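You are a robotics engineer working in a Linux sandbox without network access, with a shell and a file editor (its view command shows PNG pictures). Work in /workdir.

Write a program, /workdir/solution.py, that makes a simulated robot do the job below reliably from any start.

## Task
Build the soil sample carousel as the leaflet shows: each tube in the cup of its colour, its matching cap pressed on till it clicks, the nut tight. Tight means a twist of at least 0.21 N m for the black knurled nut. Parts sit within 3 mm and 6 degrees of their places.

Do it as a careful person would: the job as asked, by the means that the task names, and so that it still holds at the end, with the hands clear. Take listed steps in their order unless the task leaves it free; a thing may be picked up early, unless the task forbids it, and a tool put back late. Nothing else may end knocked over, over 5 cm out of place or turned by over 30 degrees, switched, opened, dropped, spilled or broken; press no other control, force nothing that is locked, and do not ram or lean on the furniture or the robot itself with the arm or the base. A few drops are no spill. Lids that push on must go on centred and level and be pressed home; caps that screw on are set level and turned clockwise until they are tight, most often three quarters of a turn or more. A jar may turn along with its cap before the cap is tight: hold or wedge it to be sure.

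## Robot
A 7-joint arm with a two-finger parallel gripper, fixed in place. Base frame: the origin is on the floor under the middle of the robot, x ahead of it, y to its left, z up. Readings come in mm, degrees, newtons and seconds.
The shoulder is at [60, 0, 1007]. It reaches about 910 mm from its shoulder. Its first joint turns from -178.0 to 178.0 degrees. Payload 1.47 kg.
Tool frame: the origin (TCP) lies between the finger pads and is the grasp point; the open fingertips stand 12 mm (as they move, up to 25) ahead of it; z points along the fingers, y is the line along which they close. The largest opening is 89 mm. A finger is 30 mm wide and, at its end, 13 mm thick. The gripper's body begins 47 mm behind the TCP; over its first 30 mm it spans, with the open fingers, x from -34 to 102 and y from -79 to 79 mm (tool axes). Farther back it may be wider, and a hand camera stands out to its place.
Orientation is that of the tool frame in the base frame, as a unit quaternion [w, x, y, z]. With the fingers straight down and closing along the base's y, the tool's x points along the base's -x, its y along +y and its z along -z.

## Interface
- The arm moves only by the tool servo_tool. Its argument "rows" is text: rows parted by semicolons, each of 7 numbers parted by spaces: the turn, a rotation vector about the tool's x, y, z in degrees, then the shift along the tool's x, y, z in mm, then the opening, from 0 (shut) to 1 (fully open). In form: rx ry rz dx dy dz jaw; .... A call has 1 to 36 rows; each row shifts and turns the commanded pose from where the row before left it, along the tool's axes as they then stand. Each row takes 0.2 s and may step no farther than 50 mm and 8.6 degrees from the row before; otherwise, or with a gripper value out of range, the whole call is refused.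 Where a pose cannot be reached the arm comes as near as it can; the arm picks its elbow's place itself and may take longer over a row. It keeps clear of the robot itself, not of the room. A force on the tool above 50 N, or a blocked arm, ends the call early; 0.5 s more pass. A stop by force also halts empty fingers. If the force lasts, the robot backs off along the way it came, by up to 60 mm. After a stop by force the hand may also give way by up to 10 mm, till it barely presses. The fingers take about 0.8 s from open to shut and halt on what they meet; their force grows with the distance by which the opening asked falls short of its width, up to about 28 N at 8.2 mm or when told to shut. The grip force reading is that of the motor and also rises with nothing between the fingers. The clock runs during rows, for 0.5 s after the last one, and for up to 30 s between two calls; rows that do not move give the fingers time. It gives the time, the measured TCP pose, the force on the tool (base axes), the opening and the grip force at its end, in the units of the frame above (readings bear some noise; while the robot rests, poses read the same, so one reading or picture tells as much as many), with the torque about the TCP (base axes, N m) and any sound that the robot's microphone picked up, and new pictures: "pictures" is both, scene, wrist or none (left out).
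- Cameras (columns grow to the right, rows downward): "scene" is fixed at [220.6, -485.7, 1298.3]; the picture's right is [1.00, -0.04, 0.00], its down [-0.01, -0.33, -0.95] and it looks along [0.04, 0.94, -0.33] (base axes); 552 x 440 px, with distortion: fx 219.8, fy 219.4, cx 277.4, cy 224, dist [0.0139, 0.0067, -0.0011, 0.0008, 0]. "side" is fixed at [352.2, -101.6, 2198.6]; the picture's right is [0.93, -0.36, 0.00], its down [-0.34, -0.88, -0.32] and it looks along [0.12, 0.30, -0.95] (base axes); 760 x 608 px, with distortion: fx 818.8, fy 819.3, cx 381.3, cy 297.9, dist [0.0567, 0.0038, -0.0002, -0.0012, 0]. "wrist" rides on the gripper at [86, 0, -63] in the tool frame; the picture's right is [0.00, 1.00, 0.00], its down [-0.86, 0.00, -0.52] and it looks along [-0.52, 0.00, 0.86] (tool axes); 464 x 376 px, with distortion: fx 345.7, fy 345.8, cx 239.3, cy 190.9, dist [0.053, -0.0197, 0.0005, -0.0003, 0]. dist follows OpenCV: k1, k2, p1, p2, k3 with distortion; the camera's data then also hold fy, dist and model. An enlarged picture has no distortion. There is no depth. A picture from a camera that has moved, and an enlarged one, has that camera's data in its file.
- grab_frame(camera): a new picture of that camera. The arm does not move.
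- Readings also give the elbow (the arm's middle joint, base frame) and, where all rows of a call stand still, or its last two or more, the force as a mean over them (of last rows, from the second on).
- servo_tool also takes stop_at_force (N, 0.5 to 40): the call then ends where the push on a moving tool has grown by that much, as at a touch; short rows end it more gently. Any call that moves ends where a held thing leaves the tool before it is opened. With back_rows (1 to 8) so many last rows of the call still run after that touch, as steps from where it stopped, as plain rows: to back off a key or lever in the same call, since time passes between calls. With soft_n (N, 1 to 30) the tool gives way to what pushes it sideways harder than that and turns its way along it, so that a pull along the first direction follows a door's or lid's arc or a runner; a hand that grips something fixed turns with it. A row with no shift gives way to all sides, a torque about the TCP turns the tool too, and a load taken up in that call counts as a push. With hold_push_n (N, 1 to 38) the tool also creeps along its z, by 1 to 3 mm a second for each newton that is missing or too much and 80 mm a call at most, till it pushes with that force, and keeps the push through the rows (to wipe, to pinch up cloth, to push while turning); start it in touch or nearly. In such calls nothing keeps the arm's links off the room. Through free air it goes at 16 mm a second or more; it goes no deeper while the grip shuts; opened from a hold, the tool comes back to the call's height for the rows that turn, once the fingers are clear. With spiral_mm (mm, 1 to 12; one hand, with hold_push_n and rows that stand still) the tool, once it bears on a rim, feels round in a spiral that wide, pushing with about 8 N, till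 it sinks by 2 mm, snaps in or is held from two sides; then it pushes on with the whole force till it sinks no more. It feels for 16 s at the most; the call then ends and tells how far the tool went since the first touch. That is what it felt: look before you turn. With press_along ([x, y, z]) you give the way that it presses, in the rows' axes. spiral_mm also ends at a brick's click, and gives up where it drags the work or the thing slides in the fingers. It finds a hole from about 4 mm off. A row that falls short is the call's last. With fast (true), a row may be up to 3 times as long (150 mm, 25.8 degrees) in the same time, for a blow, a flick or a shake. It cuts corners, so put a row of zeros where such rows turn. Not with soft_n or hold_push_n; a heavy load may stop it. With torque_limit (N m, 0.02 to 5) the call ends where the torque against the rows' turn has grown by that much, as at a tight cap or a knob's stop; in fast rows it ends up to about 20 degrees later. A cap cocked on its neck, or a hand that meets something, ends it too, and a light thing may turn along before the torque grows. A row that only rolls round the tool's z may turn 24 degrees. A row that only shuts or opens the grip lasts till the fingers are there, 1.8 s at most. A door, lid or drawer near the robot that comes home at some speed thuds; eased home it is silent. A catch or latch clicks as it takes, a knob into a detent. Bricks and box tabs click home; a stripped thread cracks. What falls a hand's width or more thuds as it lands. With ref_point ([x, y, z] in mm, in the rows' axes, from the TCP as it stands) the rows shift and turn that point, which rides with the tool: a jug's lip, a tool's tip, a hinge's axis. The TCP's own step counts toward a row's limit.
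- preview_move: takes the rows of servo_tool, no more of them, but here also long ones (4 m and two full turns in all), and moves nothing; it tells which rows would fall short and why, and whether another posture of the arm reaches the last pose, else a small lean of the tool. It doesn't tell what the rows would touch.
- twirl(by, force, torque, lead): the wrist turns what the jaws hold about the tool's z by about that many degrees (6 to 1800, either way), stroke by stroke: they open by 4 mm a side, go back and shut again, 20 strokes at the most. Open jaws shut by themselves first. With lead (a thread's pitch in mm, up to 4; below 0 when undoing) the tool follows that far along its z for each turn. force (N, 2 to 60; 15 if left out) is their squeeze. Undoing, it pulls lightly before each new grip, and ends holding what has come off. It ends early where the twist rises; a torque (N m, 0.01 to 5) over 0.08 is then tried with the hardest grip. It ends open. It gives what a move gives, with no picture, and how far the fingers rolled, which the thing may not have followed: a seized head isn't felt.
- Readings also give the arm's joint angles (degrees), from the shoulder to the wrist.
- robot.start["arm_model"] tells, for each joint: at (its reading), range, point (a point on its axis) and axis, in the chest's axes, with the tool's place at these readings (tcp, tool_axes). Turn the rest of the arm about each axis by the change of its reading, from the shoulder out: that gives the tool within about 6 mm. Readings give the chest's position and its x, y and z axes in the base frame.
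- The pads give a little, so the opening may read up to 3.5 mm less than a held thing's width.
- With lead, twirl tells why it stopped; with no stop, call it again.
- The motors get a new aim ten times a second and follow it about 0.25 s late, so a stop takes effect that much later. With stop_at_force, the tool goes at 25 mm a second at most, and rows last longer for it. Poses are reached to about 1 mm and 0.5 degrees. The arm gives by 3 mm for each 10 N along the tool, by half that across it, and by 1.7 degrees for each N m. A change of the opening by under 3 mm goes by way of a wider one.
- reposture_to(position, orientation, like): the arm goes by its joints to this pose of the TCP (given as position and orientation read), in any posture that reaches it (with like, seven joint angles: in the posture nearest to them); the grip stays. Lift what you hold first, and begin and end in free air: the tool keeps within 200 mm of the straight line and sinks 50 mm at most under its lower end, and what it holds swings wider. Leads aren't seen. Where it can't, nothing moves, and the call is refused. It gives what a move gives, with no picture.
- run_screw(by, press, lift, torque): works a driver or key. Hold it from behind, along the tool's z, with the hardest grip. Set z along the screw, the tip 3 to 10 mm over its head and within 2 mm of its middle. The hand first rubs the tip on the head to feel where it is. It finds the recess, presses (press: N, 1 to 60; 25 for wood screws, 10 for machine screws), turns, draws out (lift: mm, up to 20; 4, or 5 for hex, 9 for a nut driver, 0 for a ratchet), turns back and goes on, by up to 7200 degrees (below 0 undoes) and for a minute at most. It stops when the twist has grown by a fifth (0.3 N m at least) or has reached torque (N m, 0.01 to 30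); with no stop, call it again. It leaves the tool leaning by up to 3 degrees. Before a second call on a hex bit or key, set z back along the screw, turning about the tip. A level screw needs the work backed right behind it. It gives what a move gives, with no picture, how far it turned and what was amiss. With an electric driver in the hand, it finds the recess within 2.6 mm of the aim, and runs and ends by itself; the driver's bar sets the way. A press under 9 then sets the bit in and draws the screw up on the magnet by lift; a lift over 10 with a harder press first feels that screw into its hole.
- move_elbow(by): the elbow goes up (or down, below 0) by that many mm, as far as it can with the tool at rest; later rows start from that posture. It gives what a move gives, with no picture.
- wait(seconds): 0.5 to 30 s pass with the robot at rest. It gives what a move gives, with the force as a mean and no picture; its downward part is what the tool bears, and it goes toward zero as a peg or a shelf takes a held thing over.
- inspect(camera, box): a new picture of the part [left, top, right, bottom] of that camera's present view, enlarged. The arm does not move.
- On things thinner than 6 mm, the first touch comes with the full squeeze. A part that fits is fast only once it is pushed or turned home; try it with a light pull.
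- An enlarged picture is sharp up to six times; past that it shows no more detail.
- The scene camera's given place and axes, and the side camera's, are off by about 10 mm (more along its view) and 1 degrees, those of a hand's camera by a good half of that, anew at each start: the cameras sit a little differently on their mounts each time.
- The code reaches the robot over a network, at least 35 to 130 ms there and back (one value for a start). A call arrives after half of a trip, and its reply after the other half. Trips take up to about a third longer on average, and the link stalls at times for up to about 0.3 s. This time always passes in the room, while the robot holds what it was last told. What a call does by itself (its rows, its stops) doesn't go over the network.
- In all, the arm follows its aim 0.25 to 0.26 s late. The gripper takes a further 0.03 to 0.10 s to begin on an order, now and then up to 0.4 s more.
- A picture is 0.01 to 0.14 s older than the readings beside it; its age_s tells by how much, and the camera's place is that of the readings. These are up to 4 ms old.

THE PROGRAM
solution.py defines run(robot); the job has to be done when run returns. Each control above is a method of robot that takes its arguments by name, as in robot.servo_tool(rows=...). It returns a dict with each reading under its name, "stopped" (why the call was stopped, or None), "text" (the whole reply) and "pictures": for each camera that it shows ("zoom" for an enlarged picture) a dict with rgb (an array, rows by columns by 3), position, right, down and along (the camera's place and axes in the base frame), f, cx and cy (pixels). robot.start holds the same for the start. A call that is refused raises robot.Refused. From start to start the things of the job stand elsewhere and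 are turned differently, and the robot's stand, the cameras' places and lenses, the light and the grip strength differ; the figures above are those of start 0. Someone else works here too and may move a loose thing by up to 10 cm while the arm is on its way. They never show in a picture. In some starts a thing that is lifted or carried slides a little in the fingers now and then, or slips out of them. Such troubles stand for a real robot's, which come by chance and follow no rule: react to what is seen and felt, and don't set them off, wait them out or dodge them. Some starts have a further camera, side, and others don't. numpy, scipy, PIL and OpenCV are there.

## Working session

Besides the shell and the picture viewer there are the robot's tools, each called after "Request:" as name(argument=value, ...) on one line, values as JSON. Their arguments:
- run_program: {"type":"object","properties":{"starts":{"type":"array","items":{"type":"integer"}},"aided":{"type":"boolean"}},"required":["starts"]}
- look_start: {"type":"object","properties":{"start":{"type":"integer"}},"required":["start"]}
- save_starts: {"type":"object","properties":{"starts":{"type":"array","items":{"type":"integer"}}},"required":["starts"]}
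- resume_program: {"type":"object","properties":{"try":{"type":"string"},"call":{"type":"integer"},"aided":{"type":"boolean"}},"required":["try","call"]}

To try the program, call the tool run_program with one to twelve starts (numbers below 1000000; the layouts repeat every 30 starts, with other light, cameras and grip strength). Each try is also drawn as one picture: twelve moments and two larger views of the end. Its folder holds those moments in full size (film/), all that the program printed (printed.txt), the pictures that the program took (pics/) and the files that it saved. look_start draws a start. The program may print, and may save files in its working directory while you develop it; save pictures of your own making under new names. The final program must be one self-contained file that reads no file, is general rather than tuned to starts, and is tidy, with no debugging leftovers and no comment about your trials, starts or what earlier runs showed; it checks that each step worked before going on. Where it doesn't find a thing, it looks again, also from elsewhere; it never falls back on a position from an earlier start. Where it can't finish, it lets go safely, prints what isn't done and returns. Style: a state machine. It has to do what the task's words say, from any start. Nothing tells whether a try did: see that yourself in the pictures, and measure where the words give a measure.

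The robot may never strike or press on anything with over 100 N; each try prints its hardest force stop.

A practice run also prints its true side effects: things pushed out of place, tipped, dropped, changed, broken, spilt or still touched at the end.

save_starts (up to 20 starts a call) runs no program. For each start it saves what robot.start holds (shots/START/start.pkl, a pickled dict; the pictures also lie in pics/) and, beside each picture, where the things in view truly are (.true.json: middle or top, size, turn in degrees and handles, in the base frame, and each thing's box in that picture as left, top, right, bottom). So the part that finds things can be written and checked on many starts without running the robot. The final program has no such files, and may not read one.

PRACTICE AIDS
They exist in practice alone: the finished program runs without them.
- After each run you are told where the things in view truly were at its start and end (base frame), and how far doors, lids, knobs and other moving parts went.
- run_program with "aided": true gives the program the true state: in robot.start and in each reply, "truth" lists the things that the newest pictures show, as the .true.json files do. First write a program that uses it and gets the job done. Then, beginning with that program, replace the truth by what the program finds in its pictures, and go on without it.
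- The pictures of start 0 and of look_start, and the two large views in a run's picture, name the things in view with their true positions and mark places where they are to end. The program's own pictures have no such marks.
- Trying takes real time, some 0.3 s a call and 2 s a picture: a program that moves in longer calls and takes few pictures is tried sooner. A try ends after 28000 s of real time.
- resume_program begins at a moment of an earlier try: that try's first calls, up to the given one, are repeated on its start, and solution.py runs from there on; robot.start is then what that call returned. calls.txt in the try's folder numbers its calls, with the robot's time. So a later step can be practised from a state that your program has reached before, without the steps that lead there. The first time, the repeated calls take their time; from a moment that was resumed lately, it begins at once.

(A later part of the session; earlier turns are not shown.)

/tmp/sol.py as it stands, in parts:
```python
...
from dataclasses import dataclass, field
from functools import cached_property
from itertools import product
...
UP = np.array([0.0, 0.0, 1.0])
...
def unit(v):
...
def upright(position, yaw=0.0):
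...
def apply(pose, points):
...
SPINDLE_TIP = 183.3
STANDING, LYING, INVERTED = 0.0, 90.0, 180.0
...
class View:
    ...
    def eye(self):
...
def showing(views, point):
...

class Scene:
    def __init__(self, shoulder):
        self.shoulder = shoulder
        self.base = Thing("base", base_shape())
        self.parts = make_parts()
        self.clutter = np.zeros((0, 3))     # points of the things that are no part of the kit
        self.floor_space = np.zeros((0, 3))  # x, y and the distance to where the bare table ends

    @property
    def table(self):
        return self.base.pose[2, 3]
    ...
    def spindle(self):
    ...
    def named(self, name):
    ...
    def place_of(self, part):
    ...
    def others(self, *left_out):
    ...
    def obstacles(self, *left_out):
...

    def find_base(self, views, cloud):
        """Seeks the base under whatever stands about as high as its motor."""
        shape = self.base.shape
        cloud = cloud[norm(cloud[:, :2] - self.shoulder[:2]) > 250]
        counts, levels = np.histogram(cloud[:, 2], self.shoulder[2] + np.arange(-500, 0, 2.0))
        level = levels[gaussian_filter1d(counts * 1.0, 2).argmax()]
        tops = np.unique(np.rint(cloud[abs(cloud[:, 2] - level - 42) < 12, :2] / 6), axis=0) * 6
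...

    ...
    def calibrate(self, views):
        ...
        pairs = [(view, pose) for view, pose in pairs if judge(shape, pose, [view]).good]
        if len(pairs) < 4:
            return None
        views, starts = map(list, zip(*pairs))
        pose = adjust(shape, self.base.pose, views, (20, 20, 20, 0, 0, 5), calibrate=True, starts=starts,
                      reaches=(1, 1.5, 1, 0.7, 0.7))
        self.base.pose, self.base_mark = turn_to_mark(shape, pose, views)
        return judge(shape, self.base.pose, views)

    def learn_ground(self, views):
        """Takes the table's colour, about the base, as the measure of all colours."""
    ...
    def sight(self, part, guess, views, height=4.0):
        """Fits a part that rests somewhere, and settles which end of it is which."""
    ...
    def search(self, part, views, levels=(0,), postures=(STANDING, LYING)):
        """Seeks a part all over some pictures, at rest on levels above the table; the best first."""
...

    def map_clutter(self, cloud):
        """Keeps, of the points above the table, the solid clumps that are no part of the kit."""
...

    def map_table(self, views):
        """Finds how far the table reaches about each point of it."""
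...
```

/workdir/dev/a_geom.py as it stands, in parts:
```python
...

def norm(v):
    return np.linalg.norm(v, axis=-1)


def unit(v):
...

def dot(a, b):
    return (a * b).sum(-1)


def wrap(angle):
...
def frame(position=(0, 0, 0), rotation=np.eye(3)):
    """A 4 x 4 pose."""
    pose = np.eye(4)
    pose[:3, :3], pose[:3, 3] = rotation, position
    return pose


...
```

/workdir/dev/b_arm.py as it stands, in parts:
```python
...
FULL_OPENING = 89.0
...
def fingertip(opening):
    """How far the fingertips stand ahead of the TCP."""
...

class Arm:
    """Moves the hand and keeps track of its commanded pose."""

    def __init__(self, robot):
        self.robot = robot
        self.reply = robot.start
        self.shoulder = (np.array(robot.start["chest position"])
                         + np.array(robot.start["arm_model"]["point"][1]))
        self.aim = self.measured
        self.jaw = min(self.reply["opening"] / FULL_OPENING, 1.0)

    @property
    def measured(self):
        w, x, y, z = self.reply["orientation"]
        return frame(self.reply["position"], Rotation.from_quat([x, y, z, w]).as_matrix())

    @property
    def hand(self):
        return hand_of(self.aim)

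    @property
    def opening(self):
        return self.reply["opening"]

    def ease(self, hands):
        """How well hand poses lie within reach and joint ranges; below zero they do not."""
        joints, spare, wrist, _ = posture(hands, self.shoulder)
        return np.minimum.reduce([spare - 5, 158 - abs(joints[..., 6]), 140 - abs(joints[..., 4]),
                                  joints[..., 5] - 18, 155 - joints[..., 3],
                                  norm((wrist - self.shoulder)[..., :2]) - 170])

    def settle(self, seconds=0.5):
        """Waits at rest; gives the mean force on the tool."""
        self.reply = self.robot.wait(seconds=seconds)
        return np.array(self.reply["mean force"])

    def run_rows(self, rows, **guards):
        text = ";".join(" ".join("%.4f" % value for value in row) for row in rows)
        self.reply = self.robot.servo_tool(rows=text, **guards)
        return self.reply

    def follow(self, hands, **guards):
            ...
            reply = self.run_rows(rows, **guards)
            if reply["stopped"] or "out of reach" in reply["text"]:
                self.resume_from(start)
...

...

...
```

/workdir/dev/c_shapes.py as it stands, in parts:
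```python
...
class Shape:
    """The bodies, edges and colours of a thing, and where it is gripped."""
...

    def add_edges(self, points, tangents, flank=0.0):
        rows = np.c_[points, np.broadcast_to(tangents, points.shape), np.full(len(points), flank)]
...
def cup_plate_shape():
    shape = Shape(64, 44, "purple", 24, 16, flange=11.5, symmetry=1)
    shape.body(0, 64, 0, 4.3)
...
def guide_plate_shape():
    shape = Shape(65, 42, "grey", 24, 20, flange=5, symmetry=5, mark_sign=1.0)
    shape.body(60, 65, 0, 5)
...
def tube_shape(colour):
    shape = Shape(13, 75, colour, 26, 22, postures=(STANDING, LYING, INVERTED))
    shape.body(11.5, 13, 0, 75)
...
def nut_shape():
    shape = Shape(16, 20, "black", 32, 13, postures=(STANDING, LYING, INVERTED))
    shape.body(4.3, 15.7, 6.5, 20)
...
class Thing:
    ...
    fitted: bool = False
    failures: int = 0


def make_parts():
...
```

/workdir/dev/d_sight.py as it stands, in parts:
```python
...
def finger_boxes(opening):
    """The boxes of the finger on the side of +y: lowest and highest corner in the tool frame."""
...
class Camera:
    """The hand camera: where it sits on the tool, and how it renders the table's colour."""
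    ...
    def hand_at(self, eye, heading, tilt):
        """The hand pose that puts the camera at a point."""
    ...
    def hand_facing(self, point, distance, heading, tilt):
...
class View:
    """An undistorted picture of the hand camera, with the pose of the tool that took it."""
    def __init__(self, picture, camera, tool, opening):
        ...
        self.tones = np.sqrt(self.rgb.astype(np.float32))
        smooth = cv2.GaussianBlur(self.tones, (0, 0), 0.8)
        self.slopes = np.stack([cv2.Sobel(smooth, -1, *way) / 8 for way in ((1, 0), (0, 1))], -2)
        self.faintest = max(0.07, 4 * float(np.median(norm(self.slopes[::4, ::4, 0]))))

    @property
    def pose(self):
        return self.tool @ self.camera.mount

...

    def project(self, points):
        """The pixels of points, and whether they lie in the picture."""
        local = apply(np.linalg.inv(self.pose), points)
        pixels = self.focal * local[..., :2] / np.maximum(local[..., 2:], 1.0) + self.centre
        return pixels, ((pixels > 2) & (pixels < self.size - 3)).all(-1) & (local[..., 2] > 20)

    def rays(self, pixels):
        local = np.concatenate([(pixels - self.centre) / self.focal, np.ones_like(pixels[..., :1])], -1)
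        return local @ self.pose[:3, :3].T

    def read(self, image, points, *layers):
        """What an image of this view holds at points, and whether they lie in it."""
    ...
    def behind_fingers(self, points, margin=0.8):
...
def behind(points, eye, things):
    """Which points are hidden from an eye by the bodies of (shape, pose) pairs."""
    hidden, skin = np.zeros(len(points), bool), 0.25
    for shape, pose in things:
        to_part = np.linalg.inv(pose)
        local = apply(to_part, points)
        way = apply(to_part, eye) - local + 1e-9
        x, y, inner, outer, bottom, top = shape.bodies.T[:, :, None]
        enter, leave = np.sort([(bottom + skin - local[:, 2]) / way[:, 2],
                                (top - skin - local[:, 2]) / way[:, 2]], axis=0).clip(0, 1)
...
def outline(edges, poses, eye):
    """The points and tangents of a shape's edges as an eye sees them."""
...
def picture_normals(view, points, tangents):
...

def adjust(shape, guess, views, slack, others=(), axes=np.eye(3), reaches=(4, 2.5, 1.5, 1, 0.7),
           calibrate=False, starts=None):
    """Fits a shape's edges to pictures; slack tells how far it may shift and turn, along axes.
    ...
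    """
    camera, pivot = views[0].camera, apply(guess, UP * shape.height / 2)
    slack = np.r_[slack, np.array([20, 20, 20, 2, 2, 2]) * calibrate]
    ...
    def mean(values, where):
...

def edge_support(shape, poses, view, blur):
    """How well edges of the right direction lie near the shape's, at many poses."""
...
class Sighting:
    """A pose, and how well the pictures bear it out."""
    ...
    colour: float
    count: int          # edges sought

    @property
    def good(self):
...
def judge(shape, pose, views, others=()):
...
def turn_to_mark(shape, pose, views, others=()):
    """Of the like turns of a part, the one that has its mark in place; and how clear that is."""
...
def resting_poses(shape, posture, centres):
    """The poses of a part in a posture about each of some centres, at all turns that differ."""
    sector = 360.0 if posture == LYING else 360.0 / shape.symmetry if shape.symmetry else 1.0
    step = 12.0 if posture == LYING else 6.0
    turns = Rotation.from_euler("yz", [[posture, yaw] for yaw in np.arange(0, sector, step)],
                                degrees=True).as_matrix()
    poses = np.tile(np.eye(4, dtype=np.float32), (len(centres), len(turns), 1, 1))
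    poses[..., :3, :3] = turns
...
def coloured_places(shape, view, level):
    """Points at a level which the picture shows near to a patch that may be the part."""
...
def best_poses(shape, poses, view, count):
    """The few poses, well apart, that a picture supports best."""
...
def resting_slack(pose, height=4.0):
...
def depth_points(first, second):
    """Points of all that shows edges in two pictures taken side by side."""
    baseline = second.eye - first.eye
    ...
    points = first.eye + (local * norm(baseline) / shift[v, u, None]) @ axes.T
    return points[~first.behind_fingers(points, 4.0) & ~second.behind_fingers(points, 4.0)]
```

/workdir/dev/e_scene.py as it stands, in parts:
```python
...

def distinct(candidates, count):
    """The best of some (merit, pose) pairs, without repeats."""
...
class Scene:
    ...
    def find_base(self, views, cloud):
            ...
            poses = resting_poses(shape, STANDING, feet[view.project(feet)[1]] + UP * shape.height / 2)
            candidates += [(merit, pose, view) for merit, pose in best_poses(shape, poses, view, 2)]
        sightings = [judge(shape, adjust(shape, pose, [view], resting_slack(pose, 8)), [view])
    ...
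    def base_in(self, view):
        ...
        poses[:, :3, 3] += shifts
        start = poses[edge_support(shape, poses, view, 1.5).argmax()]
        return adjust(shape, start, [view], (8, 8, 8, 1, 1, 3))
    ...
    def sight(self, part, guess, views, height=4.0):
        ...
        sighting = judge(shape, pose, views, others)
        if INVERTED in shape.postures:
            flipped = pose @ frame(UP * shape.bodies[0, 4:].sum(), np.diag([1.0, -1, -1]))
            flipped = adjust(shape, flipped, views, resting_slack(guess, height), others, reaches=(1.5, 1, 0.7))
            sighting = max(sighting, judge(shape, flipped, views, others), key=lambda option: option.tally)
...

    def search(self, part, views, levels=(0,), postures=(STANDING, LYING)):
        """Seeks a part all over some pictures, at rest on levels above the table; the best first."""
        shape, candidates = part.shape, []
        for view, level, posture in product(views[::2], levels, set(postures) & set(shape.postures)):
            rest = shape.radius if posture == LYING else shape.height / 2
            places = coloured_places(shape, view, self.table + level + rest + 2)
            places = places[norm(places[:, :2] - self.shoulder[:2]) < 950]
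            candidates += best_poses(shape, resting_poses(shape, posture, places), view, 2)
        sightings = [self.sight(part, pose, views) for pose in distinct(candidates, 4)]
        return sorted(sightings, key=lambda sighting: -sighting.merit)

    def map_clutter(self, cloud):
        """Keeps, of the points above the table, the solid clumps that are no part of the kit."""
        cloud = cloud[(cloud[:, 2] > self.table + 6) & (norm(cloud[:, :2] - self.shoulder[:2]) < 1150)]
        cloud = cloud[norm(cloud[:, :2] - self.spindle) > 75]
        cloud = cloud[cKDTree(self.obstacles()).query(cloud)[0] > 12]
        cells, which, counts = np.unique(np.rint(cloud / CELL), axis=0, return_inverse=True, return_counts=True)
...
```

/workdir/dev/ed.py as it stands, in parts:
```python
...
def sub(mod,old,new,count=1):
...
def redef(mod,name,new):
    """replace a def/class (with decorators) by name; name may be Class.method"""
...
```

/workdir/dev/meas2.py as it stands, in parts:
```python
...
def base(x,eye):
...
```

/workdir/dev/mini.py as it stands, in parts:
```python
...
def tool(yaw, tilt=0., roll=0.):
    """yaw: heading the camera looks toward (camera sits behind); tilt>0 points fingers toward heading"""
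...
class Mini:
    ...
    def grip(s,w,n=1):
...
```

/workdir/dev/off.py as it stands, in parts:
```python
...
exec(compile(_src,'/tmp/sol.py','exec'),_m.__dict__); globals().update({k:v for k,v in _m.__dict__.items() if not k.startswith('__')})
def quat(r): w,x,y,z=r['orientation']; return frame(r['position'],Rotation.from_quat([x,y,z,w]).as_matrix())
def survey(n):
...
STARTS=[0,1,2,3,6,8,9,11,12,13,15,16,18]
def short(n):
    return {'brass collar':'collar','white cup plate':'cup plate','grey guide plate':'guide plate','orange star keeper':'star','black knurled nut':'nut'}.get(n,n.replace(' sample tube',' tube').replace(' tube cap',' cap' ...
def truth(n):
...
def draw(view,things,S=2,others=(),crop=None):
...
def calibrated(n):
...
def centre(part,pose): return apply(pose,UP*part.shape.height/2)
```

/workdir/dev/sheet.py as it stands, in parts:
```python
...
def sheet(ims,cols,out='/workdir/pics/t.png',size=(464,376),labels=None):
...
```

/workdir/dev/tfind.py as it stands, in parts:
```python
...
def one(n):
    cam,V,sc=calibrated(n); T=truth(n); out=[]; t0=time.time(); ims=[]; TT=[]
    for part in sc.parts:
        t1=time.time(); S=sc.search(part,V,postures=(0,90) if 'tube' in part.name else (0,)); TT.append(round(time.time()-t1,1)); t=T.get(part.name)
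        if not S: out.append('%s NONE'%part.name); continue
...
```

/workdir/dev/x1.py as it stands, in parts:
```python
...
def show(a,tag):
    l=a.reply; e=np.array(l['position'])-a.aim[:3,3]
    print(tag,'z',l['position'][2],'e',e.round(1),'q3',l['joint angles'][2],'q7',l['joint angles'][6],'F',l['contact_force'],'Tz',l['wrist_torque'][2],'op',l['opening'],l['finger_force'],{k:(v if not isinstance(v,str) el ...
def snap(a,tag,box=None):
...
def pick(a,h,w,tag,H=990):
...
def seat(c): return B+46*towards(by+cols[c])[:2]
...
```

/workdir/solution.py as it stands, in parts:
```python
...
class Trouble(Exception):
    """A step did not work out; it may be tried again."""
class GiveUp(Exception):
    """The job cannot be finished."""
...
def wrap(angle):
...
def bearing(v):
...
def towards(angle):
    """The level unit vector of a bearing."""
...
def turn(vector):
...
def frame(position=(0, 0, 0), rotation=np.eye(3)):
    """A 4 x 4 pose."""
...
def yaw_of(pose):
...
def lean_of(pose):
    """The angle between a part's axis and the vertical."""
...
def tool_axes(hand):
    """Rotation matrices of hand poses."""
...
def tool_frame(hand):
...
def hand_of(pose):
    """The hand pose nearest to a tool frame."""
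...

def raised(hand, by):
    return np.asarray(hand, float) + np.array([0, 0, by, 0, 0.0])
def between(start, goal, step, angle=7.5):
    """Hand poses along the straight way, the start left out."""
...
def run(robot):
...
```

```bash
cd /workdir/dev && export OMP_NUM_THREADS=1 OPENBLAS_NUM_THREADS=1; cat > t.py <<'EOF'
from off import *
import cProfile,pstats
cam,V,sc=calibrated(0); T=truth(0); part=sc.named('green tube')
g=upright(np.array(T['green tube']['centre'])-UP*37.5); s=sc.sight(part,g,V); print(s.edges,s.colour,s.pose[:3,3])
for v in V[::2]:
  for po in (0,90):
    pl=coloured_places(part.shape,v,742+(13 if po else 37.5)); b=best_poses(part.shape,resting_poses(part.shape,po,pl),v,2); print(po,len(pl),[(round(float(m),2),centre(part,p).round().tolist()) for m,p in b]) if len(pl) else 0
sheet([draw(v,[(part.shape,s.pose)],5,crop=1.6) for v in showing(V,g[:3,3])],6,size=(200,200))
for p,q in zip(sc.parts,pickle.load(open('/tmp/parts0.pkl','rb'))): p.pose=q
cProfile.run("[sc.search(sc.named(n),V,postures=(0,90) if 'tube' in n else (0,)) for n in ('red tube','red cap','cup plate')]",'/tmp/prof'); pstats.Stats('/tmp/prof').sort_stats('cumtime').print_stats(16)
EOF
python3 t.py | cut -c1-150 | grep -v '^$'
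```

```text
0.7345276872964169 0.7006072285001216 [246.47518058 645.88436197 740.68962081]
0 408 [(1.0, [400.0, 550.0, 780.0]), (0.96, [387.0, 541.0, 780.0])]
90 439 [(0.99, [259.0, 649.0, 755.0]), (0.93, [423.0, 574.0, 755.0])]
0 271 [(0.78, [407.0, 541.0, 780.0]), (0.72, [406.0, 524.0, 780.0])]
90 299 [(0.74, [418.0, 576.0, 755.0]), (0.73, [405.0, 541.0, 755.0])]
0 264 [(1.26, [696.0, 35.0, 780.0]), (0.88, [680.0, 38.0, 780.0])]
90 288 [(1.16, [727.0, 39.0, 755.0]), (1.05, [728.0, 30.0, 755.0])]
0 276 [(1.22, [697.0, 28.0, 780.0]), (0.86, [678.0, 12.0, 780.0])]
90 303 [(1.01, [697.0, 23.0, 755.0]), (0.98, [703.0, 31.0, 755.0])]
0 62 []
90 54 [(0.65, [987.0, -270.0, 755.0]), (0.5, [987.0, -263.0, 755.0])]
0 767 [(1.53, [705.0, 29.0, 780.0]), (0.69, [712.0, 44.0, 780.0])]
90 768 [(0.83, [719.0, 31.0, 755.0]), (0.82, [711.0, 41.0, 755.0])]
0 698 [(0.65, [709.0, 47.0, 780.0]), (0.45, [1076.0, -51.0, 780.0])]
90 694 [(0.8, [718.0, 35.0, 755.0]), (0.79, [702.0, 51.0, 755.0])]
0 287 []
90 292 [(0.5, [788.0, 698.0, 755.0]), (0.43, [794.0, 698.0, 755.0])]
0 567 [(0.26, [257.0, 648.0, 780.0])]
90 583 [(0.66, [895.0, 645.0, 755.0]), (0.63, [256.0, 631.0, 755.0])]
0 720 [(0.94, [248.0, 644.0, 780.0]), (0.72, [-102.0, 1012.0, 780.0])]
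90 762 [(1.12, [-101.0, 1017.0, 755.0]), (1.06, [-108.0, 1027.0, 755.0])]
0 733 [(0.72, [-83.0, 851.0, 780.0]), (0.55, [-180.0, 1017.0, 780.0])]
90 755 [(1.05, [16.0, 1225.0, 755.0]), (1.04, [4.0, 1228.0, 755.0])]
Mon Dec 21 11:08:11 2026    /tmp/prof
         1472320 function calls in 14.132 seconds
   Ordered by: cumulative time
   List reduced from 224 to 16 due to restriction <16>
   ncalls  tottime  percall  cumtime  percall filename:lineno(function)
        1    0.000    0.000   14.132   14.132 {built-in method builtins.exec}
        1    0.000    0.000   14.131   14.131 <string>:1(<module>)
        3    0.003    0.001   14.131    4.710 /tmp/sol.py:972(search)
       11    0.001    0.000    6.895    0.627 /tmp/sol.py:958(sight)
       56    0.005    0.000    6.710    0.120 /tmp/sol.py:815(best_poses)
       69    0.002    0.000    6.688    0.097 /tmp/sol.py:817(scored)
      222    0.474    0.002    5.710    0.026 /tmp/sol.py:706(colour_support)
      121    0.015    0.000    5.525    0.046 /tmp/sol.py:822(<lambda>)
       19    0.121    0.006    5.262    0.277 /tmp/sol.py:676(adjust)
      524    0.305    0.001    5.235    0.010 /tmp/sol.py:632(match_edges)
      625    0.012    0.000    4.476    0.007 /tmp/sol.py:587(shows)
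      625    0.980    0.002    3.619    0.006 /tmp/sol.py:593(behind)
      251    0.518    0.002    2.686    0.011 /tmp/sol.py:560(read)
    45666    2.413    0.000    2.413    0.000 {method 'reduce' of 'numpy.ufunc' objects}
     2814    1.124    0.000    2.397    0.001 /tmp/sol.py:550(project)
    11737    0.637    0.000    1.700    0.000 /tmp/sol.py:41(dot)
```

View /workdir/pics/t.png

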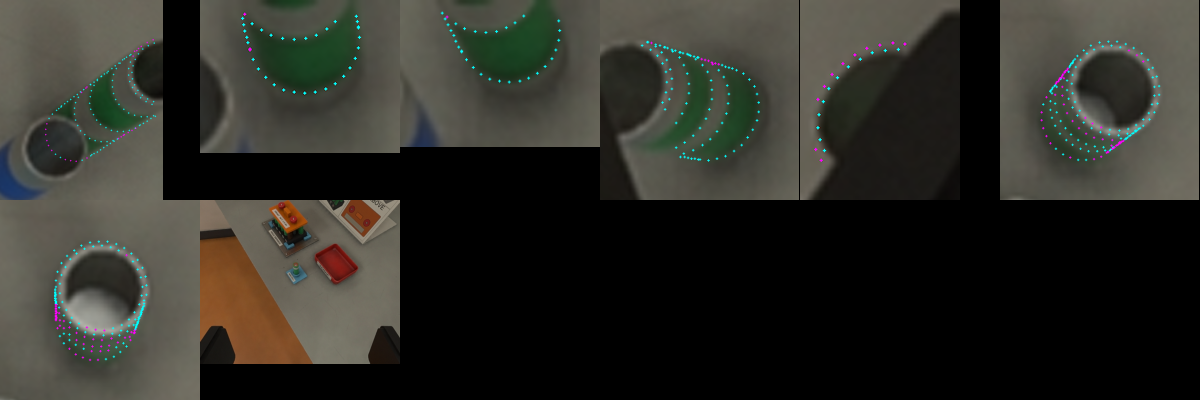

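```bash
cd /workdir/dev && export OMP_NUM_THREADS=1 OPENBLAS_NUM_THREADS=1; python3 - <<'EOF'
from ed import *
redef('a','norm','''
def norm(v):
    return np.sqrt(dot(v, v))
''')
redef('a','dot','''
def dot(a, b):
    return np.einsum("...i,...i->...", a, b)
''')
redef('d','View.project','''
    def project(self, points):
        """The pixels of points, and whether they lie in the picture."""
        pose = self.pose
        x, y, depth = np.moveaxis((points - pose[:3, 3]) @ pose[:3, :3], -1, 0)
        scale = self.focal / np.maximum(depth, 1.0)
        u, v = x * scale + self.centre[0], y * scale + self.centre[1]
        inside = (u > 2) & (v > 2) & (u < self.size[0] - 3) & (v < self.size[1] - 3) & (depth > 20)
        return np.stack([u, v], -1), inside
''')
sub('d','''        smooth = cv2.GaussianBlur(self.tones, (0, 0), 0.8)
        self.slopes = np.stack([cv2.Sobel(smooth, -1, *way) / 8 for way in ((1, 0), (0, 1))], -2)
        self.faintest = max(0.07, 4 * float(np.median(norm(self.slopes[::4, ::4, 0]))))
''','''        smooth = cv2.GaussianBlur(self.tones, (0, 0), 0.8)
        x, y = (cv2.Sobel(smooth, -1, *way) / 8 for way in ((1, 0), (0, 1)))
        self.faintest = max(0.07, 4 * float(np.median(norm(x[::4, ::4]))))
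        doubled = np.stack([dot(x, x) - dot(y, y), 2 * dot(x, y)], -1)
        strength = dot(x, x) + dot(y, y) + (3 * self.faintest) ** 2
        self.directions = cv2.GaussianBlur(doubled / strength[..., None], (0, 0), 1.4)
''')
sub('d','''    hidden, skin = np.zeros(len(points), bool), 0.25
    for shape, pose in things:
''','''    hidden, skin = np.zeros(len(points), bool), 0.25
    rays = unit(points - eye)
    for shape, pose in things:
        middle = shape.middle(pose) - eye
        if not (dot(middle, middle) - (rays @ middle) ** 2 < shape.radius ** 2 + shape.height ** 2 / 4).any():
            continue
''')
sub('c','''    def add_edges(''','''    def middle(self, poses):
        return poses[..., :3, 3] + poses[..., :3, 2] * self.height / 2

    def add_edges(''')
sub('d','apply(guess, UP * shape.height / 2)','shape.middle(guess)')
sub('e','apply(guess, UP * shape.height / 2)','shape.middle(guess)')
redef('d','edge_support','''
def edge_support(shape, poses, view):
    """How well edges of the right direction lie near the shape's at many poses, and how many tell."""
    points, tangents = outline(shape.edges[::len(shape.edges) // 70 + 1], poses, view.eye)
    doubled, inside = view.read(view.directions, points)
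    x, y = np.moveaxis(picture_normals(view, points, tangents)[1], -1, 0)
    agreement = inside * (doubled[..., 0] * (x * x - y * y) + doubled[..., 1] * 2 * x * y)
    return agreement.sum(-1) / (inside.sum(-1) + 1), inside.sum(-1)
''')
redef('d','best_poses','''
def pooled(measure, shape, poses, views, doubt):
    """A measure of support at many poses, as a mean over the views that see each."""
    total, weight = np.zeros(len(poses)), np.full(len(poses), float(doubt))
    for view in views:
        seen = np.flatnonzero(view.project(shape.middle(poses))[1])
        for some in np.array_split(seen, len(seen) // 2000 + 1):
            share, count = measure(shape, poses[some], view)
            total[some] += share * count
            weight[some] += count
    return total / weight


def best_poses(shape, poses, views, count):
    """The few poses, well apart, that some pictures support best, each with its merit."""
    merit = 3 * pooled(edge_support, shape, poses, views, 25) + pooled(colour_support, shape, poses, views, 5)
    best = []
    while len(best) < count and merit.max(initial=0) > 0:
        best.append((merit.max(), poses[merit.argmax()]))
        near = norm(shape.middle(poses) - shape.middle(best[-1][1])) < 15
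        merit[near & (abs(poses[:, 2, 2] - best[-1][1][2, 2]) < 0.5)] = 0
    return best
''')
sub('d','np.eye(4, dtype=np.float32)','np.eye(4)')
sub('d','step = 12.0 if posture == LYING else 6.0','step = 15.0 if posture == LYING else 6.0 if shape.symmetry == 4 else 9.0')
redef('e','distinct','')
sub('e','best_poses(shape, poses, view, 2)','best_poses(shape, poses, [view], 2)')
sub('e','edge_support(shape, poses, view, 1.5).argmax()','pooled(edge_support, shape, poses, [view], 25).argmax()')
redef('e','Scene.search','''
    def search(self, part, views, levels=(0,), postures=(STANDING, LYING)):
        """Seeks a part all over some pictures, at rest on levels above the table; the best first."""
        shape, candidates = part.shape, []
        for view, level, posture in product(views[::2], levels, set(postures) & set(shape.postures)):
            rest = shape.radius if posture == LYING else shape.height / 2
            places = coloured_places(shape, view, self.table + level + rest + 2)
            places = places[(norm(places[:, :2] - self.shoulder[:2]) < 950)
                            & ~behind(places, view.eye, self.others(part))]
            poses = resting_poses(shape, posture, places)
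            colour = pooled(colour_support, shape, poses, [view], 1)
            candidates.append(poses[np.argsort(-colour)[:min(250, (colour > 0.2).sum())]])
        sightings = [self.sight(part, pose, views)
                     for _, pose in best_poses(shape, np.concatenate(candidates), views, 3)]
        return sorted(sightings, key=lambda sighting: -sighting.merit)
''')
sub('e','''            flipped = adjust(shape, flipped, views, resting_slack(guess, height), others, reaches=(1.5, 1, 0.7))''','''            flipped = adjust(shape, flipped, views, resting_slack(guess, height), others, reaches=(1.5, 0.7))''')
sub('d','reaches=(4, 2.5, 1.5, 1, 0.7),','reaches=(4, 2, 1, 0.7),')
sub('e','''        if INVERTED in shape.postures:''','''        if INVERTED in shape.postures and sighting.merit > 0.8:''')
s=open('tfind.py').read().replace("for part in sc.parts:\n        t1","for part in sorted(sc.parts,key=lambda p:('tube' in p.name,-p.shape.radius)):\n        t1"); open('tfind.py','w').write(s)
EOF
timeout 560 python3 tfind.py
```

```text
0 27s  cup plate err2.5 lean0 e0.61 c0.79 riv(0.39 0.24) | green tube err2.1 lean0 e0.72 c0.69 riv(0.23 0.65)
1 29s  blue cap err6.5 lean0 e0.77 c0.97 riv(0.76 0.61)
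2 29s  BAD star err9.1 lean0 e0.72 c0.98 riv(0.28 0.57) | blue cap err5.3 lean0 e0.77 c0.97 riv(0.74 0.67) | BAD yellow tube err4.8 lean0 e0.75 c0.40 riv(0.20 0.58) | BAD blue tube err158.6 lean0 e0.48 c0.29 riv(0.33 0.30) | BAD purple tube err376.9 lean180 e0.68 c0.33 riv(0.31 0.41)
3 32s  cup plate err1.5 lean0 e0.60 c0.77 riv(0.37 0.23) | yellow tube err0.8 lean0 e0.64 c0.64 riv(0.33 0.47) | BAD green tube err678.2 lean180 e0.36 c0.47 riv(0.20 0.50)
6 29s  
8 29s  
9 27s  BAD green tube err788.5 lean180 e0.46 c0.47 riv(0.36 0.40) | blue tube err2.4 lean0 e0.66 c0.62 riv(0.25 0.52) | red tube err3.3 lean0 e0.59 c0.81 riv(0.18 0.60)
11 32s  
12 28s  BAD red tube err340.9 lean180 e0.62 c0.36 riv(0.60 0.07)
13 29s  purple cap err4.5 lean0 e0.70 c0.98 riv(0.91 0.50) | BAD nut err3.4 lean0 e0.48 c0.95 riv(0.50 0.50) | collar err4.1 lean0 e0.67 c0.73 riv(0.41 0.15) | yellow tube err4.4 lean86 e0.56 c0.86 riv(0.47 0.62) | blue tube err4.0 lean0 e0.68 c0.72 riv(0.38 0.44) | purple tube err4.4 lean0 e0.64 c0.80 riv(0.16 0.61) | red tube err2.8 lean0 e0.65 c0.66 riv(0.43 0.36)
15 29s  
16 28s  
18 28s  BAD star err9.4 lean0 e0.85 c0.98 riv(0.23 0.55) | BAD green cap err8.5 lean180 e0.57 c0.97 riv(0.73 0.32) | purple tube err5.7 lean0 e0.55 c0.72 riv(0.23 0.44)
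```

View /workdir/pics/t.png

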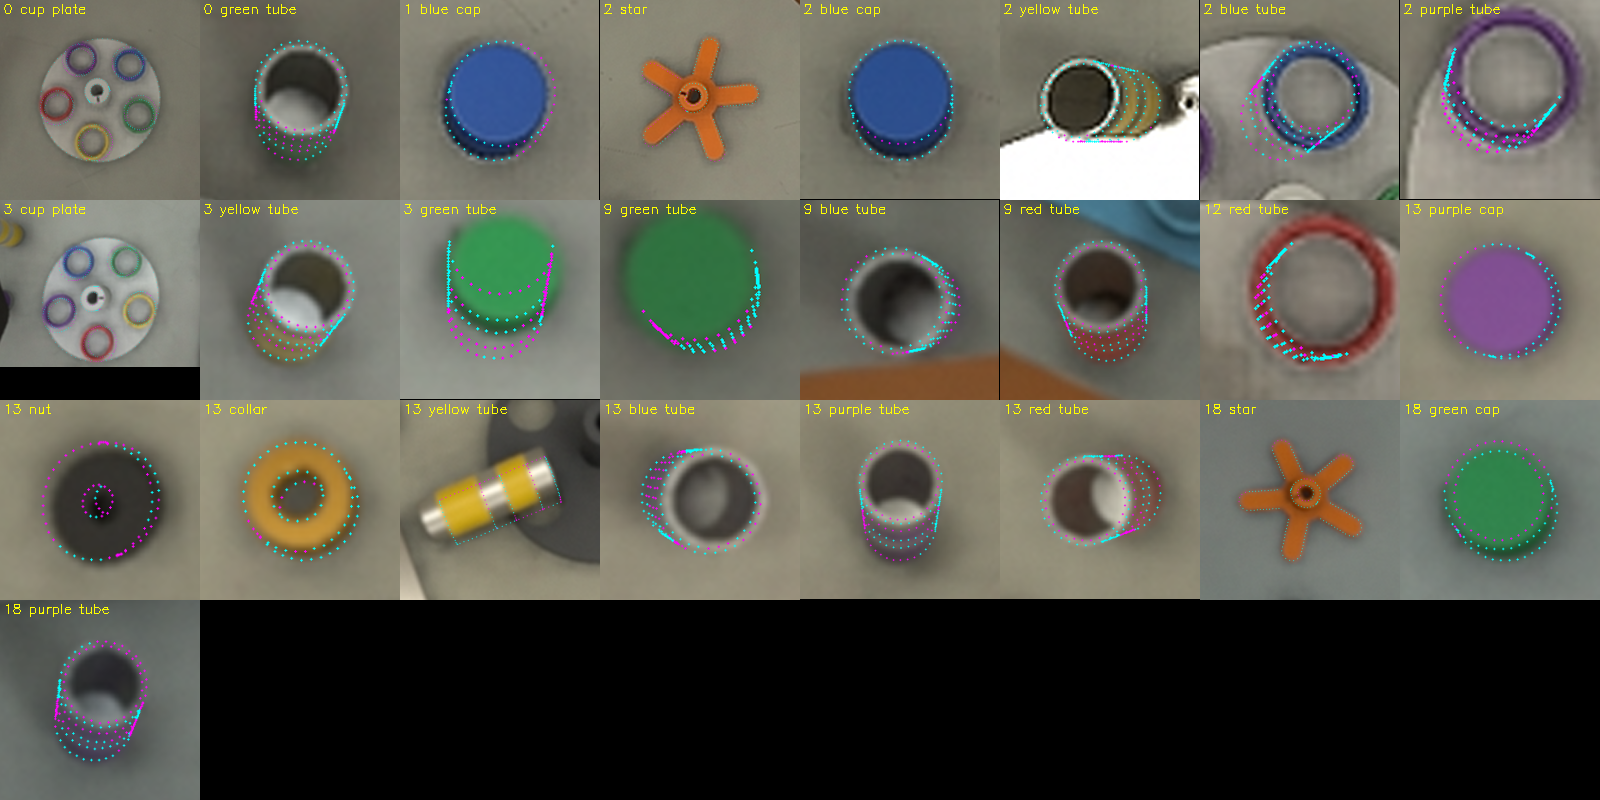

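```bash
cd /workdir/dev && python3 - <<'EOF'
from ed import *
s=open('b_arm.py').read(); s=s[:s.index("class Arm:")]+'''class Arm:
    """Moves the hand, and keeps track of its commanded pose and of what was heard."""

    def __init__(self, robot):
        self.robot, self.reply, self.heard = robot, robot.start, ""
        self.shoulder = (np.array(robot.start["chest position"])
                         + np.array(robot.start["arm_model"]["point"][1]))
        self.aim = self.measured
        self.jaw = min(self.opening / FULL_OPENING, 1.0)

    @property
    def measured(self):
        w, x, y, z = self.reply["orientation"]
        return frame(self.reply["position"], Rotation.from_quat([x, y, z, w]).as_matrix())

    @property
    def hand(self):
        return hand_of(self.aim)

    @property
    def opening(self):
        return self.reply["opening"]

    def ease(self, hands):
        """How well hand poses lie within reach and joint ranges; below zero they do not."""
        joints, spare, wrist, _ = posture(hands, self.shoulder)
        return np.minimum.reduce([spare - 5, 155 - abs(joints[..., 6]), 140 - abs(joints[..., 4]),
                                  joints[..., 5] - 15, 155 - joints[..., 3],
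                                  norm((wrist - self.shoulder)[..., :2]) - 170])

    def call(self, control, **arguments):
        self.reply = getattr(self.robot, control)(**arguments)
        self.heard += str(self.reply.get("heard") or "")
        return self.reply

    def settle(self):
        self.call("wait", seconds=0.5)

    def run_rows(self, rows, **guards):
        """Runs rows of turn and shift with the grip as it is; False if they ended early."""
        text = ";".join(" ".join("%.4f" % value for value in (*row, self.jaw)) for row in rows)
        reply = self.call("servo_tool", rows=text, **guards)
        return not reply["stopped"] and "out of reach" not in reply["text"]

    def follow(self, hands, **guards):
        """Goes through closely spaced hand poses; False if the move ended early."""
        for first in range(0, len(hands), 36):
            poses = [self.aim, *map(tool_frame, hands[first:first + 36])]
            steps = [np.linalg.inv(before) @ after for before, after in zip(poses, poses[1:])]
            rows = [[*Rotation.from_matrix(step[:3, :3]).as_rotvec(degrees=True), *step[:3, 3]]
                    for step in steps]
            arrived = self.run_rows(rows, **guards)
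            self.aim = poses[-1] if arrived else self.measured
            if not arrived:
                if "on the row's line" in self.reply["text"]:
                    way = unit(poses[-1][:3, 3] - poses[0][:3, 3])
                    self.aim = frame(poses[0][:3, 3] + way * dot(way, self.aim[:3, 3] - poses[0][:3, 3]),
                                     poses[-1][:3, :3])
                return False
        return True

    def line(self, goal, step=30.0, **guards):
        """Goes straight to a hand pose, turning the short way; False if it ended early."""
        start, goal = self.hand, np.array(goal, float)
        goal[3] = start[3] + wrap(goal[3] - start[3])
        return self.follow(between(start, goal, step), **guards)

    def feel(self, goal, force):
        """Goes gently towards a hand pose; True if it met nothing on the way."""
        return self.line(goal, 4.0, stop_at_force=force)

    def press(self, force, turns=(0, 0, 0), **spiral):
        """Pushes along the fingers, turning about them or feeling round in a spiral."""
        self.run_rows([[0, 0, angle, 0, 0, 0] for angle in turns], hold_push_n=force, **spiral)
        self.aim = self.measured

    def swing(self, hand):
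        """Goes by the joints to a pose in free air, with the elbow on top."""
        x, y, z, w = Rotation.from_matrix(tool_axes(hand)).as_quat()
        try:
            self.call("reposture_to", position=[float(v) for v in hand[:3]],
                      orientation=[float(v) for v in (w, x, y, z)],
                      like=[float(v) for v in posture(hand, self.shoulder)[0]])
        except self.robot.Refused:
            return False
        self.aim = self.measured if self.reply["stopped"] else tool_frame(hand)
        return not self.reply["stopped"]

    def set_opening(self, width):
        self.jaw = float(np.clip(width / FULL_OPENING, 0, 1))
        self.run_rows([[0] * 6])
'''
open('b_arm.py','w').write(s)
sub('e','''            candidates.append(poses[np.argsort(-colour)[:min(250, (colour > 0.2).sum())]])
        sightings = [self.sight(part, pose, views)
                     for _, pose in best_poses(shape, np.concatenate(candidates), views, 3)]
''','''            candidates.append(poses[np.argsort(-colour)[:min(250, (colour > 0.2).sum())]])
        sightings = [self.sight(part, pose, views)
                     for _, pose in best_poses(shape, np.concatenate(candidates), views, 3)]
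''')
sub('e','''            places = places[(norm(places[:, :2] - self.shoulder[:2]) < 950)
                            & ~behind(places, view.eye, self.others(part))]
            poses = resting_poses(shape, posture, places)
''','''            poses = resting_poses(shape, posture, places[norm(places[:, :2] - self.shoulder[:2]) < 950])
            for share in (0.15, 0.5):
                core = poses[:, :3, 3] + share * shape.height * poses[:, :3, 2]
                poses = poses[taken.query(core, distance_upper_bound=9)[0] > 9]
''')
sub('e','''        shape, candidates = part.shape, []
        for view, level''','''        shape, candidates = part.shape, []
        taken = cKDTree(np.vstack([apply(pose, other.hull) for other, pose in self.others(part)]))
        for view, level''')
redef('e','Scene.sight','''
    def sight(self, part, guess, views):
        """Fits a part that rests somewhere, and settles which end of it is which."""
        shape, others = part.shape, self.others(part)
        views = showing(views, shape.middle(guess))
        if not views:
            return Sighting(guess, 0, 0, 0)

        def fit(start, reaches):
            pose = adjust(shape, start, views, resting_slack(start), others, reaches=reaches)
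            above = shape.middle(pose)[2] - shape.height / 2 - self.table
            if posture_of(pose) != LYING and above < 3:
                pose = adjust(shape, frame(-above * UP) @ pose, views, resting_slack(pose, 0), others,
                              reaches=(1.5, 0.7))
            return judge(shape, pose, views, others)

        sighting = fit(guess, (4, 2, 1))
        if INVERTED in shape.postures and sighting.merit > 0.8:
            flipped = sighting.pose @ frame(UP * shape.bodies[0, 4:].sum(), np.diag([1.0, -1, -1]))
            sighting = max(sighting, fit(flipped, (1.5, 1)), key=lambda option: option.tally)
        if shape.symmetry > 1 and sighting.good:
            sighting.pose, sighting.mark = turn_to_mark(shape, sighting.pose, views, others)
        return sighting
''')
redef('d','resting_slack','''
def posture_of(pose):
    return 90.0 * round(lean_of(pose) / 90)


def resting_slack(pose, height=3.0):
    lying = 8.0 * (posture_of(pose) == LYING)
    return np.array([8, 8, height, lying, lying, 10])
''')
sub('d','''    count: int          # edges sought
''','''    count: int          # edges sought
    mark: float = 9.0   # how clearly the mark tells the turn
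''')
sub('d','''    """Points of all that shows edges in two pictures taken side by side."""''','''    """Points, in the first camera's frame, of all that shows edges in two pictures side by side."""''')
sub('d','''    return points[~first.behind_fingers(points, 4.0) & ~second.behind_fingers(points, 4.0)]''','''    clear = ~first.behind_fingers(points, 4.0) & ~second.behind_fingers(points, 4.0)
    return apply(np.linalg.inv(first.pose), points[clear])''')
sub('e','''        self.base.pose, self.base_mark = turn_to_mark(shape, pose, views)
        return judge(shape, self.base.pose, views)
''','''        sighting = judge(shape, pose, views)
        self.base.pose, sighting.mark = turn_to_mark(shape, pose, views)
        return sighting
''')
sub('e','''        if len(pairs) < 4:
            return None
''','''        if len(pairs) < 6:
            return Sighting(self.base.pose, 0, 0, 0)
''')
sub('c','''    failures: int = 0
''','''    failures: int = 0
    failed_grasps: list = field(default_factory=list)
''')
sub('c','Shape(64, 44, "purple", 24, 16,','Shape(64, 44, "purple", 24, 14,')
sub('c','Shape(65, 42, "grey", 24, 20,','Shape(65, 42, "grey", 24, 17,')
sub('c','Shape(13, 75, colour, 26, 22,','Shape(13, 75, colour, 26, 20,')
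sub('c','Shape(16, 20, "black", 32, 13,','Shape(16, 20, "black", 32, 12,')
sub('a','from functools','from enum import Enum, auto\nfrom functools')
EOF
cat > f_plan.py <<'EOF'


# ---------------------------------------------------------------------------------------------
# Planning. A hold is the pose of a part in the tool frame.
# ---------------------------------------------------------------------------------------------

HAND_BOXES = np.array([[[-36, -56, -170], [36, 56, -47]],       # body
                       [[-10, -79, -90], [10, 79, -45]],        # knuckles
                       [[-58, -22, -115], [-34, 22, -78]],      # plug
                       [[68, -18, -100], [112, 18, -60]],       # camera
                       [[36, -15, -135], [90, 15, -90]],        # its stalk
                       [[-50, -50, -300], [50, 50, -170]]])     # wrist
PALM = 47.0
HOVER = 90.0
GRIP_PLAY = 10.0
HEADINGS = np.arange(0.0, 360.0, 10.0)
TILTS = (0, -10, 10, -20, 20, -27, 27, -34, -42, -50, -58)
ROOMY = 9.0


def hands_for(hold, origins, headings, slant=0.0):
    """The hand poses that put a held part's origin at a point, its axis at a slant to the vertical."""
    hands = np.zeros((len(headings), 5))
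    hands[:, 3], hands[:, 4] = headings, wrap(np.degrees(np.arctan2(-hold[0, 2], -hold[2, 2])) + slant)
    hands[:, :3] = origins - tool_axes(hands) @ hold[:3, 3]
    return hands


def best_hold(shape, angle, tilts):
    """The hold, at an angle between part and fingers, whose pads cover most of the grip zone.

    At each of the tilts the pads stay off what the part rests on. None if they cover too little.
    """
    tip, axes = fingertip(shape.grip_width), turn([0, 180.0 + angle, 0])
    axis, depths = axes[:, 2], np.linspace(0, shape.grip_depth, 16)
    zone = shape.height - depths if axis[2] <= 0 else shape.bodies[0, 4] + depths
    ends = np.mgrid[-14:14.1:2, 0:1, tip - 6:tip + 8:0.25].reshape(3, -1).T
    origins = ends - zone[-1] * axis
    lines = origins[:, None] + zone[:, None] * axis
    covered = np.minimum(15 - abs(lines[..., 0]), tip - lines[..., 2]).clip(0, 3).mean(1) * shape.grip_depth / 3
    for tilt in tilts:
        up = tool_axes([0, 0, 0, 0, tilt])[2]
        if abs(axis @ up) < 0.5:
            ground = lines.mean(1) @ up - shape.radius
        else:
            ground = origins @ up + min(0, shape.height * (axis @ up)) + shape.flange
        covered[tip * up[2] - 15 * abs(up[0]) < ground + 2.2] = 0
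    best = np.argmax(covered + 0.15 * ends[:, 2] - 0.1 * abs(lines[..., 0].mean(1)))
    return frame(origins[best], axes) if covered[best] > 3 else None


@dataclass
class Errand:
    """One trip with a part: to the carousel, or else to a spot on the table."""

    part: Thing
    pick: np.ndarray
    hold: np.ndarray
    merit: float
    slant: float = 0.0          # of the part when it is set down
    spot: np.ndarray = None
    heading: float = 0.0


class Planner:
    def __init__(self, arm, scene):
        self.arm, self.scene = arm, scene

    def clearance(self, hands, opening, points, load=None):
        """For each hand pose, the least distance of hand, forearm and load from points and table."""
        boxes = np.vstack([HAND_BOXES, finger_boxes(opening)])
        if load is not None:
            boxes = np.vstack([boxes, [[load.min(0), load.max(0)]]])
        middles, halves = boxes.mean(1), np.ptp(boxes, axis=1) / 2
        _, _, wrists, forearms = posture(hands, self.arm.shoulder)
        points = points[norm(points - hands[:, :3].mean(0)) < norm(np.ptp(hands[:, :3], axis=0)) + 520]
        gaps = []
        for hand, axes, wrist, forearm in zip(hands, tool_axes(hands), wrists, forearms):
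            lows = hand[2] + middles @ axes[2] - halves @ abs(axes[2])
            high = points[points[:, 2] > lows.min() - 45]
            local = (high - hand[:3]) @ axes
            local = local[(abs(local[:, 0]) < 160) & (abs(local[:, 1]) < 125)]
            local[:, 1] = abs(local[:, 1])
            near_hand = (abs(local[:, None] - middles) - halves).max(2).min(initial=45)
            links = wrist - np.outer((0, 80, 160), forearm)
            near_arm = norm(high[high[:, 2] > links[:, 2].min() - 105, None] - links).min(initial=105) - 60
            gaps.append(min(near_hand, near_arm, lows[:len(HAND_BOXES)].min() - self.scene.table))
        return np.array(gaps)

    def fitness(self, hands, opening, points):
        """How freely the hand comes down to each pose from its hover; below zero it does not."""
        ease = np.minimum(self.arm.ease(hands), self.arm.ease(raised(hands, HOVER)))
        fitness = np.full(len(hands), -99.0)
        some = np.flatnonzero(ease > 0)
        if len(some):
            gaps = np.min([self.clearance(raised(hands[some], by), opening, points)
                           for by in (0, 0.3 * HOVER, 0.65 * HOVER, HOVER)], axis=0)
            fitness[some] = np.minimum(gaps, 15) * np.clip(0.8 + ease[some] / 200, 0, 1) - 1.5
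        return fitness

    def route(self, goal, opening, part=None, hold=None):
        """The lowest clear way to a hand pose: up and across, and then down."""
        start, shoulder = self.arm.hand, self.arm.shoulder
        points = self.scene.obstacles(part)
        load = None if part is None else apply(hold, part.shape.hull)

        def unwound(hand):
            azimuth = bearing(hand[:3] - shoulder)
            return np.r_[hand[:3], azimuth + (hand[3] - azimuth) % 360, hand[4]]

        def above(hand, z, inward):
            options = np.tile(raised(hand, z - hand[2]), (8, 1))
            options[:, :2] -= np.outer(inward + 25 * np.arange(8), unit((hand[:3] - shoulder)[:2]))
            return options[np.argmax(np.minimum(self.arm.ease(options), 0))]

        start, goal, options = unwound(start), unwound(np.array(goal, float)), []
        for inward, rise in product((0, 90), range(0, 330, 30)):
            first, last = (above(hand, max(start[2], goal[2]) + rise, inward) for hand in (start, goal))
            up, across, down = between(start, first, 30), between(first, last, 45), between(last, goal, 30)
            if self.arm.ease(np.vstack([up, across, down])).min() < min(-6, self.arm.ease(start) - 1):
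                continue
            wide = self.clearance(np.vstack([first, across]), opening, points, load).min()
            narrow = self.clearance(np.vstack([up, down]), opening, points, load).min()
            options.append((min(wide - 22, narrow - 2), min(wide, narrow), np.vstack([up, across]), down))
            if options[-1][0] >= 0:
                break
        _, gap, across, down = max(options, key=lambda option: option[0], default=(0, -99, 0, 0))
        if gap < -3:
            raise Trouble("there is no clear way")
        return across, down

    def picks(self, part, pose, tilt, turns):
        """The ways to grip a part at a tilt, for each turn about the closing line that is to follow."""
        if posture_of(pose) == LYING:
            foot = bearing(-pose[:3, 2])
            sides = [([foot], lean_of(pose)), ([foot + 180], -lean_of(pose))]
        else:
            sides = [(HEADINGS, posture_of(pose))]
        for headings, slant in sides:
            for goal in turns(slant):
                later = wrap(tilt - slant + goal)
                hold = best_hold(part.shape, tilt - slant, (tilt, later)) if -72 < later < 50 else None
                if hold is not None:
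                    yield hands_for(hold, pose[:3, 3], headings, slant), goal

    def errands(self, part, pose, tilts, turns, points, direct=False):
        """The best errand for each tilt, as far as the pick goes; the best first."""
        found = []
        for tilt in tilts:
            for hands, slant in self.picks(part, pose, tilt, turns):
                merit = self.fitness(hands, part.shape.grip_width + GRIP_PLAY, points)
                holds = [np.linalg.inv(tool_frame(hand)) @ pose for hand in hands]
                if direct and part.shape.symmetry:
                    berths = np.vstack([self.berths(part, hold) for hold in holds])
                    merit[self.arm.ease(raised(berths, 150)) < 8] = -99
                for failed in part.failed_grasps:
                    merit *= 1 - 0.4 * (norm(wrap(hands[:, 3:] - failed[3:])) < 25) * (merit > 0)
                best = merit.argmax()
                found.append(Errand(part, hands[best], holds[best], merit[best], slant))
        found = [errand for errand in found if errand.merit > 0]
        return sorted(found, key=lambda errand: 0.06 * abs(errand.pick[4]) - min(errand.merit, ROOMY))

    def direct(self, part, pose, points):
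        """The upright grasp with which a standing part can go straight to its place."""
        if posture_of(pose) != STANDING:
            return None
        return next(iter(self.errands(part, pose, [0], lambda slant: [0], points, direct=True)), None)

    def hemmed_in(self, part):
        """Whether the finished carousel would be in the way of taking a part."""
        if norm(part.pose[:2, 3] - self.scene.spindle) > 250:
            return False
        errand = self.direct(part, part.pose, np.vstack([self.scene.clutter, self.scene.carousel()]))
        return errand is None or errand.merit < 6

    def errand(self, part, shift):
        """What to do with a part next; with shift, it is to go to another spot in any case."""
        points = self.scene.obstacles(part)
        direct = None if shift else self.direct(part, part.pose, points)
        if direct and direct.merit > 3:
            return direct
        for turns in (lambda slant: [LYING, -LYING] if slant == INVERTED else [STANDING],
                      lambda slant: [90.0 * round(slant / 90)]):
            for errand in self.errands(part, part.pose, TILTS, turns, points)[:6]:
                if direct and direct.merit > errand.merit - 1:
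                    return direct
                if self.find_spot(errand):
                    return errand
        if direct is None:
            raise Trouble(f"the {part.name} cannot be taken where it is")
        return direct

    def setting_down(self, errand, spot, headings):
        """The hand poses that set the part of an errand down about a spot."""
        shape, slant = errand.part.shape, np.radians(errand.slant)
        axes = UP * np.cos(slant) - towards(np.array(headings, float)) * np.sin(slant)
        rest = shape.radius if abs(errand.slant) == LYING else shape.height / 2
        origins = np.r_[spot, self.scene.table + rest] - axes * shape.height / 2
        return hands_for(errand.hold, origins, headings, errand.slant)

    def find_spot(self, errand):
        """Gives an errand a free spot on the table from which the part is easy to take again."""
        part, scene = errand.part, self.scene
        extent = max(part.shape.radius, part.shape.height / 2 * (abs(errand.slant) == LYING))
        points = np.vstack([scene.obstacles(part), scene.carousel()])
        spots, room = scene.floor_space[:, :2], scene.floor_space[:, 2] - extent
        gap = cKDTree(points[:, :2]).query(spots)[0] - extent
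        reach = norm(spots - scene.shoulder[:2])
        merit = (np.minimum(gap, 50) + 0.5 * np.minimum(room, 60) - 0.06 * norm(spots - errand.pick[:2])
                 - 0.3 * np.maximum(reach - 620, 0) - 0.3 * np.maximum(400 - reach, 0))
        merit[(gap < 8) | (room < 5) | (reach > 700) | (norm(spots - scene.spindle) < 140)] = -np.inf
        for spot in part.failed_spots:
            merit[norm(spots - spot) < 60] = -np.inf
        options = []
        while len(options) < 10 and np.isfinite(merit.max(initial=-np.inf)):
            spot = spots[merit.argmax()]
            merit[norm(spots - spot) < 50] = -np.inf
            hands = self.setting_down(errand, spot, HEADINGS)
            fitness = self.fitness(hands, part.shape.grip_width + GRIP_PLAY, scene.obstacles(part))
            best, further = fitness.argmax(), ROOMY
            pose = tool_frame(hands[best]) @ errand.hold
            if errand.slant == STANDING and fitness[best] > 0:
                again = self.direct(part, pose, points)
                further = again.merit - 3 if again else -99
            options.append((min(fitness[best], further), spot, hands[best, 3]))
            if options[-1][0] >= ROOMY - 1:
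                break
        fitness, errand.spot, errand.heading = max(options, key=lambda option: option[0], default=(0, None, 0))
        return fitness > 0

    def berths(self, part, hold, place=None):
        """The hand poses that put a held part in its place on the carousel."""
        place = self.scene.place_of(part) if place is None else place
        headings = HEADINGS
        if part.shape.symmetry:
            headings = [yaw_of(place) - yaw_of(tool_frame(hands_for(hold, 0, [0])[0]) @ hold)]
        return hands_for(hold, place[:3, 3], headings)

    def berth(self, part, hold):
        """The best of the berths: in reach, clear of the rest, and with the place in the camera's sight."""
        hands = self.berths(part, hold)
        if len(hands) == 1:
            return hands[0]
        merit = np.minimum(self.arm.ease(raised(hands, 100)), 40) - 0.03 * abs(wrap(hands[:, 3] - self.arm.hand[3]))
        if part.seat[:2, 3].any():
            outward = bearing(self.scene.place_of(part)[:2, 3] - self.scene.spindle)
            merit -= 30 * (abs(wrap(hands[:, 3] - outward)) < 35)
            below = self.scene.named(part.name.replace("cap", "tube"))
            merit += 5 * np.minimum(12, self.clearance(hands, part.shape.grip_width + GRIP_PLAY,
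                                                       self.scene.obstacles(part, below)))
        return hands[merit.argmax()]

    def vantages(self, camera, point, distance, count):
        """Hand poses in free air from which the camera looks at a point from different sides."""
        hands = np.array([camera.hand_facing(point, distance * farther, heading, tilt) for farther in (1, 1.3)
                          for tilt in (0, -15, -55) for heading in HEADINGS[::2]])
        hands = hands[self.arm.ease(hands) > 8]
        hands = hands[self.clearance(hands, FULL_OPENING, self.scene.obstacles()) > 30] if len(hands) else hands
        looks = tool_axes(hands) @ camera.mount[:3, 2]
        merit = -0.002 * norm(hands[:, :3] - point) - 0.001 * abs(wrap(hands[:, 3] - self.arm.hand[3]))
        merit -= 0.4 * behind(apply_each(hands, camera.mount[:3, 3]), point + 20 * UP, [(self.scene.base.shape, self.scene.base.pose)])
        chosen = []
        while len(chosen) < min(count, len(hands)):
            chosen.append(merit.argmax())
            merit -= np.maximum(0.6 - norm(looks - looks[chosen[-1]]), 0) * 2
        return hands[chosen]
EOF
cat > g_job.py <<'EOF'


# ---------------------------------------------------------------------------------------------
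# The job
# ---------------------------------------------------------------------------------------------

NUT_TWIST = 0.27        # N m, a safe way above the 0.21 that is asked for
THREAD_PITCH = 1.25
THREAD_LENGTH = 8.0
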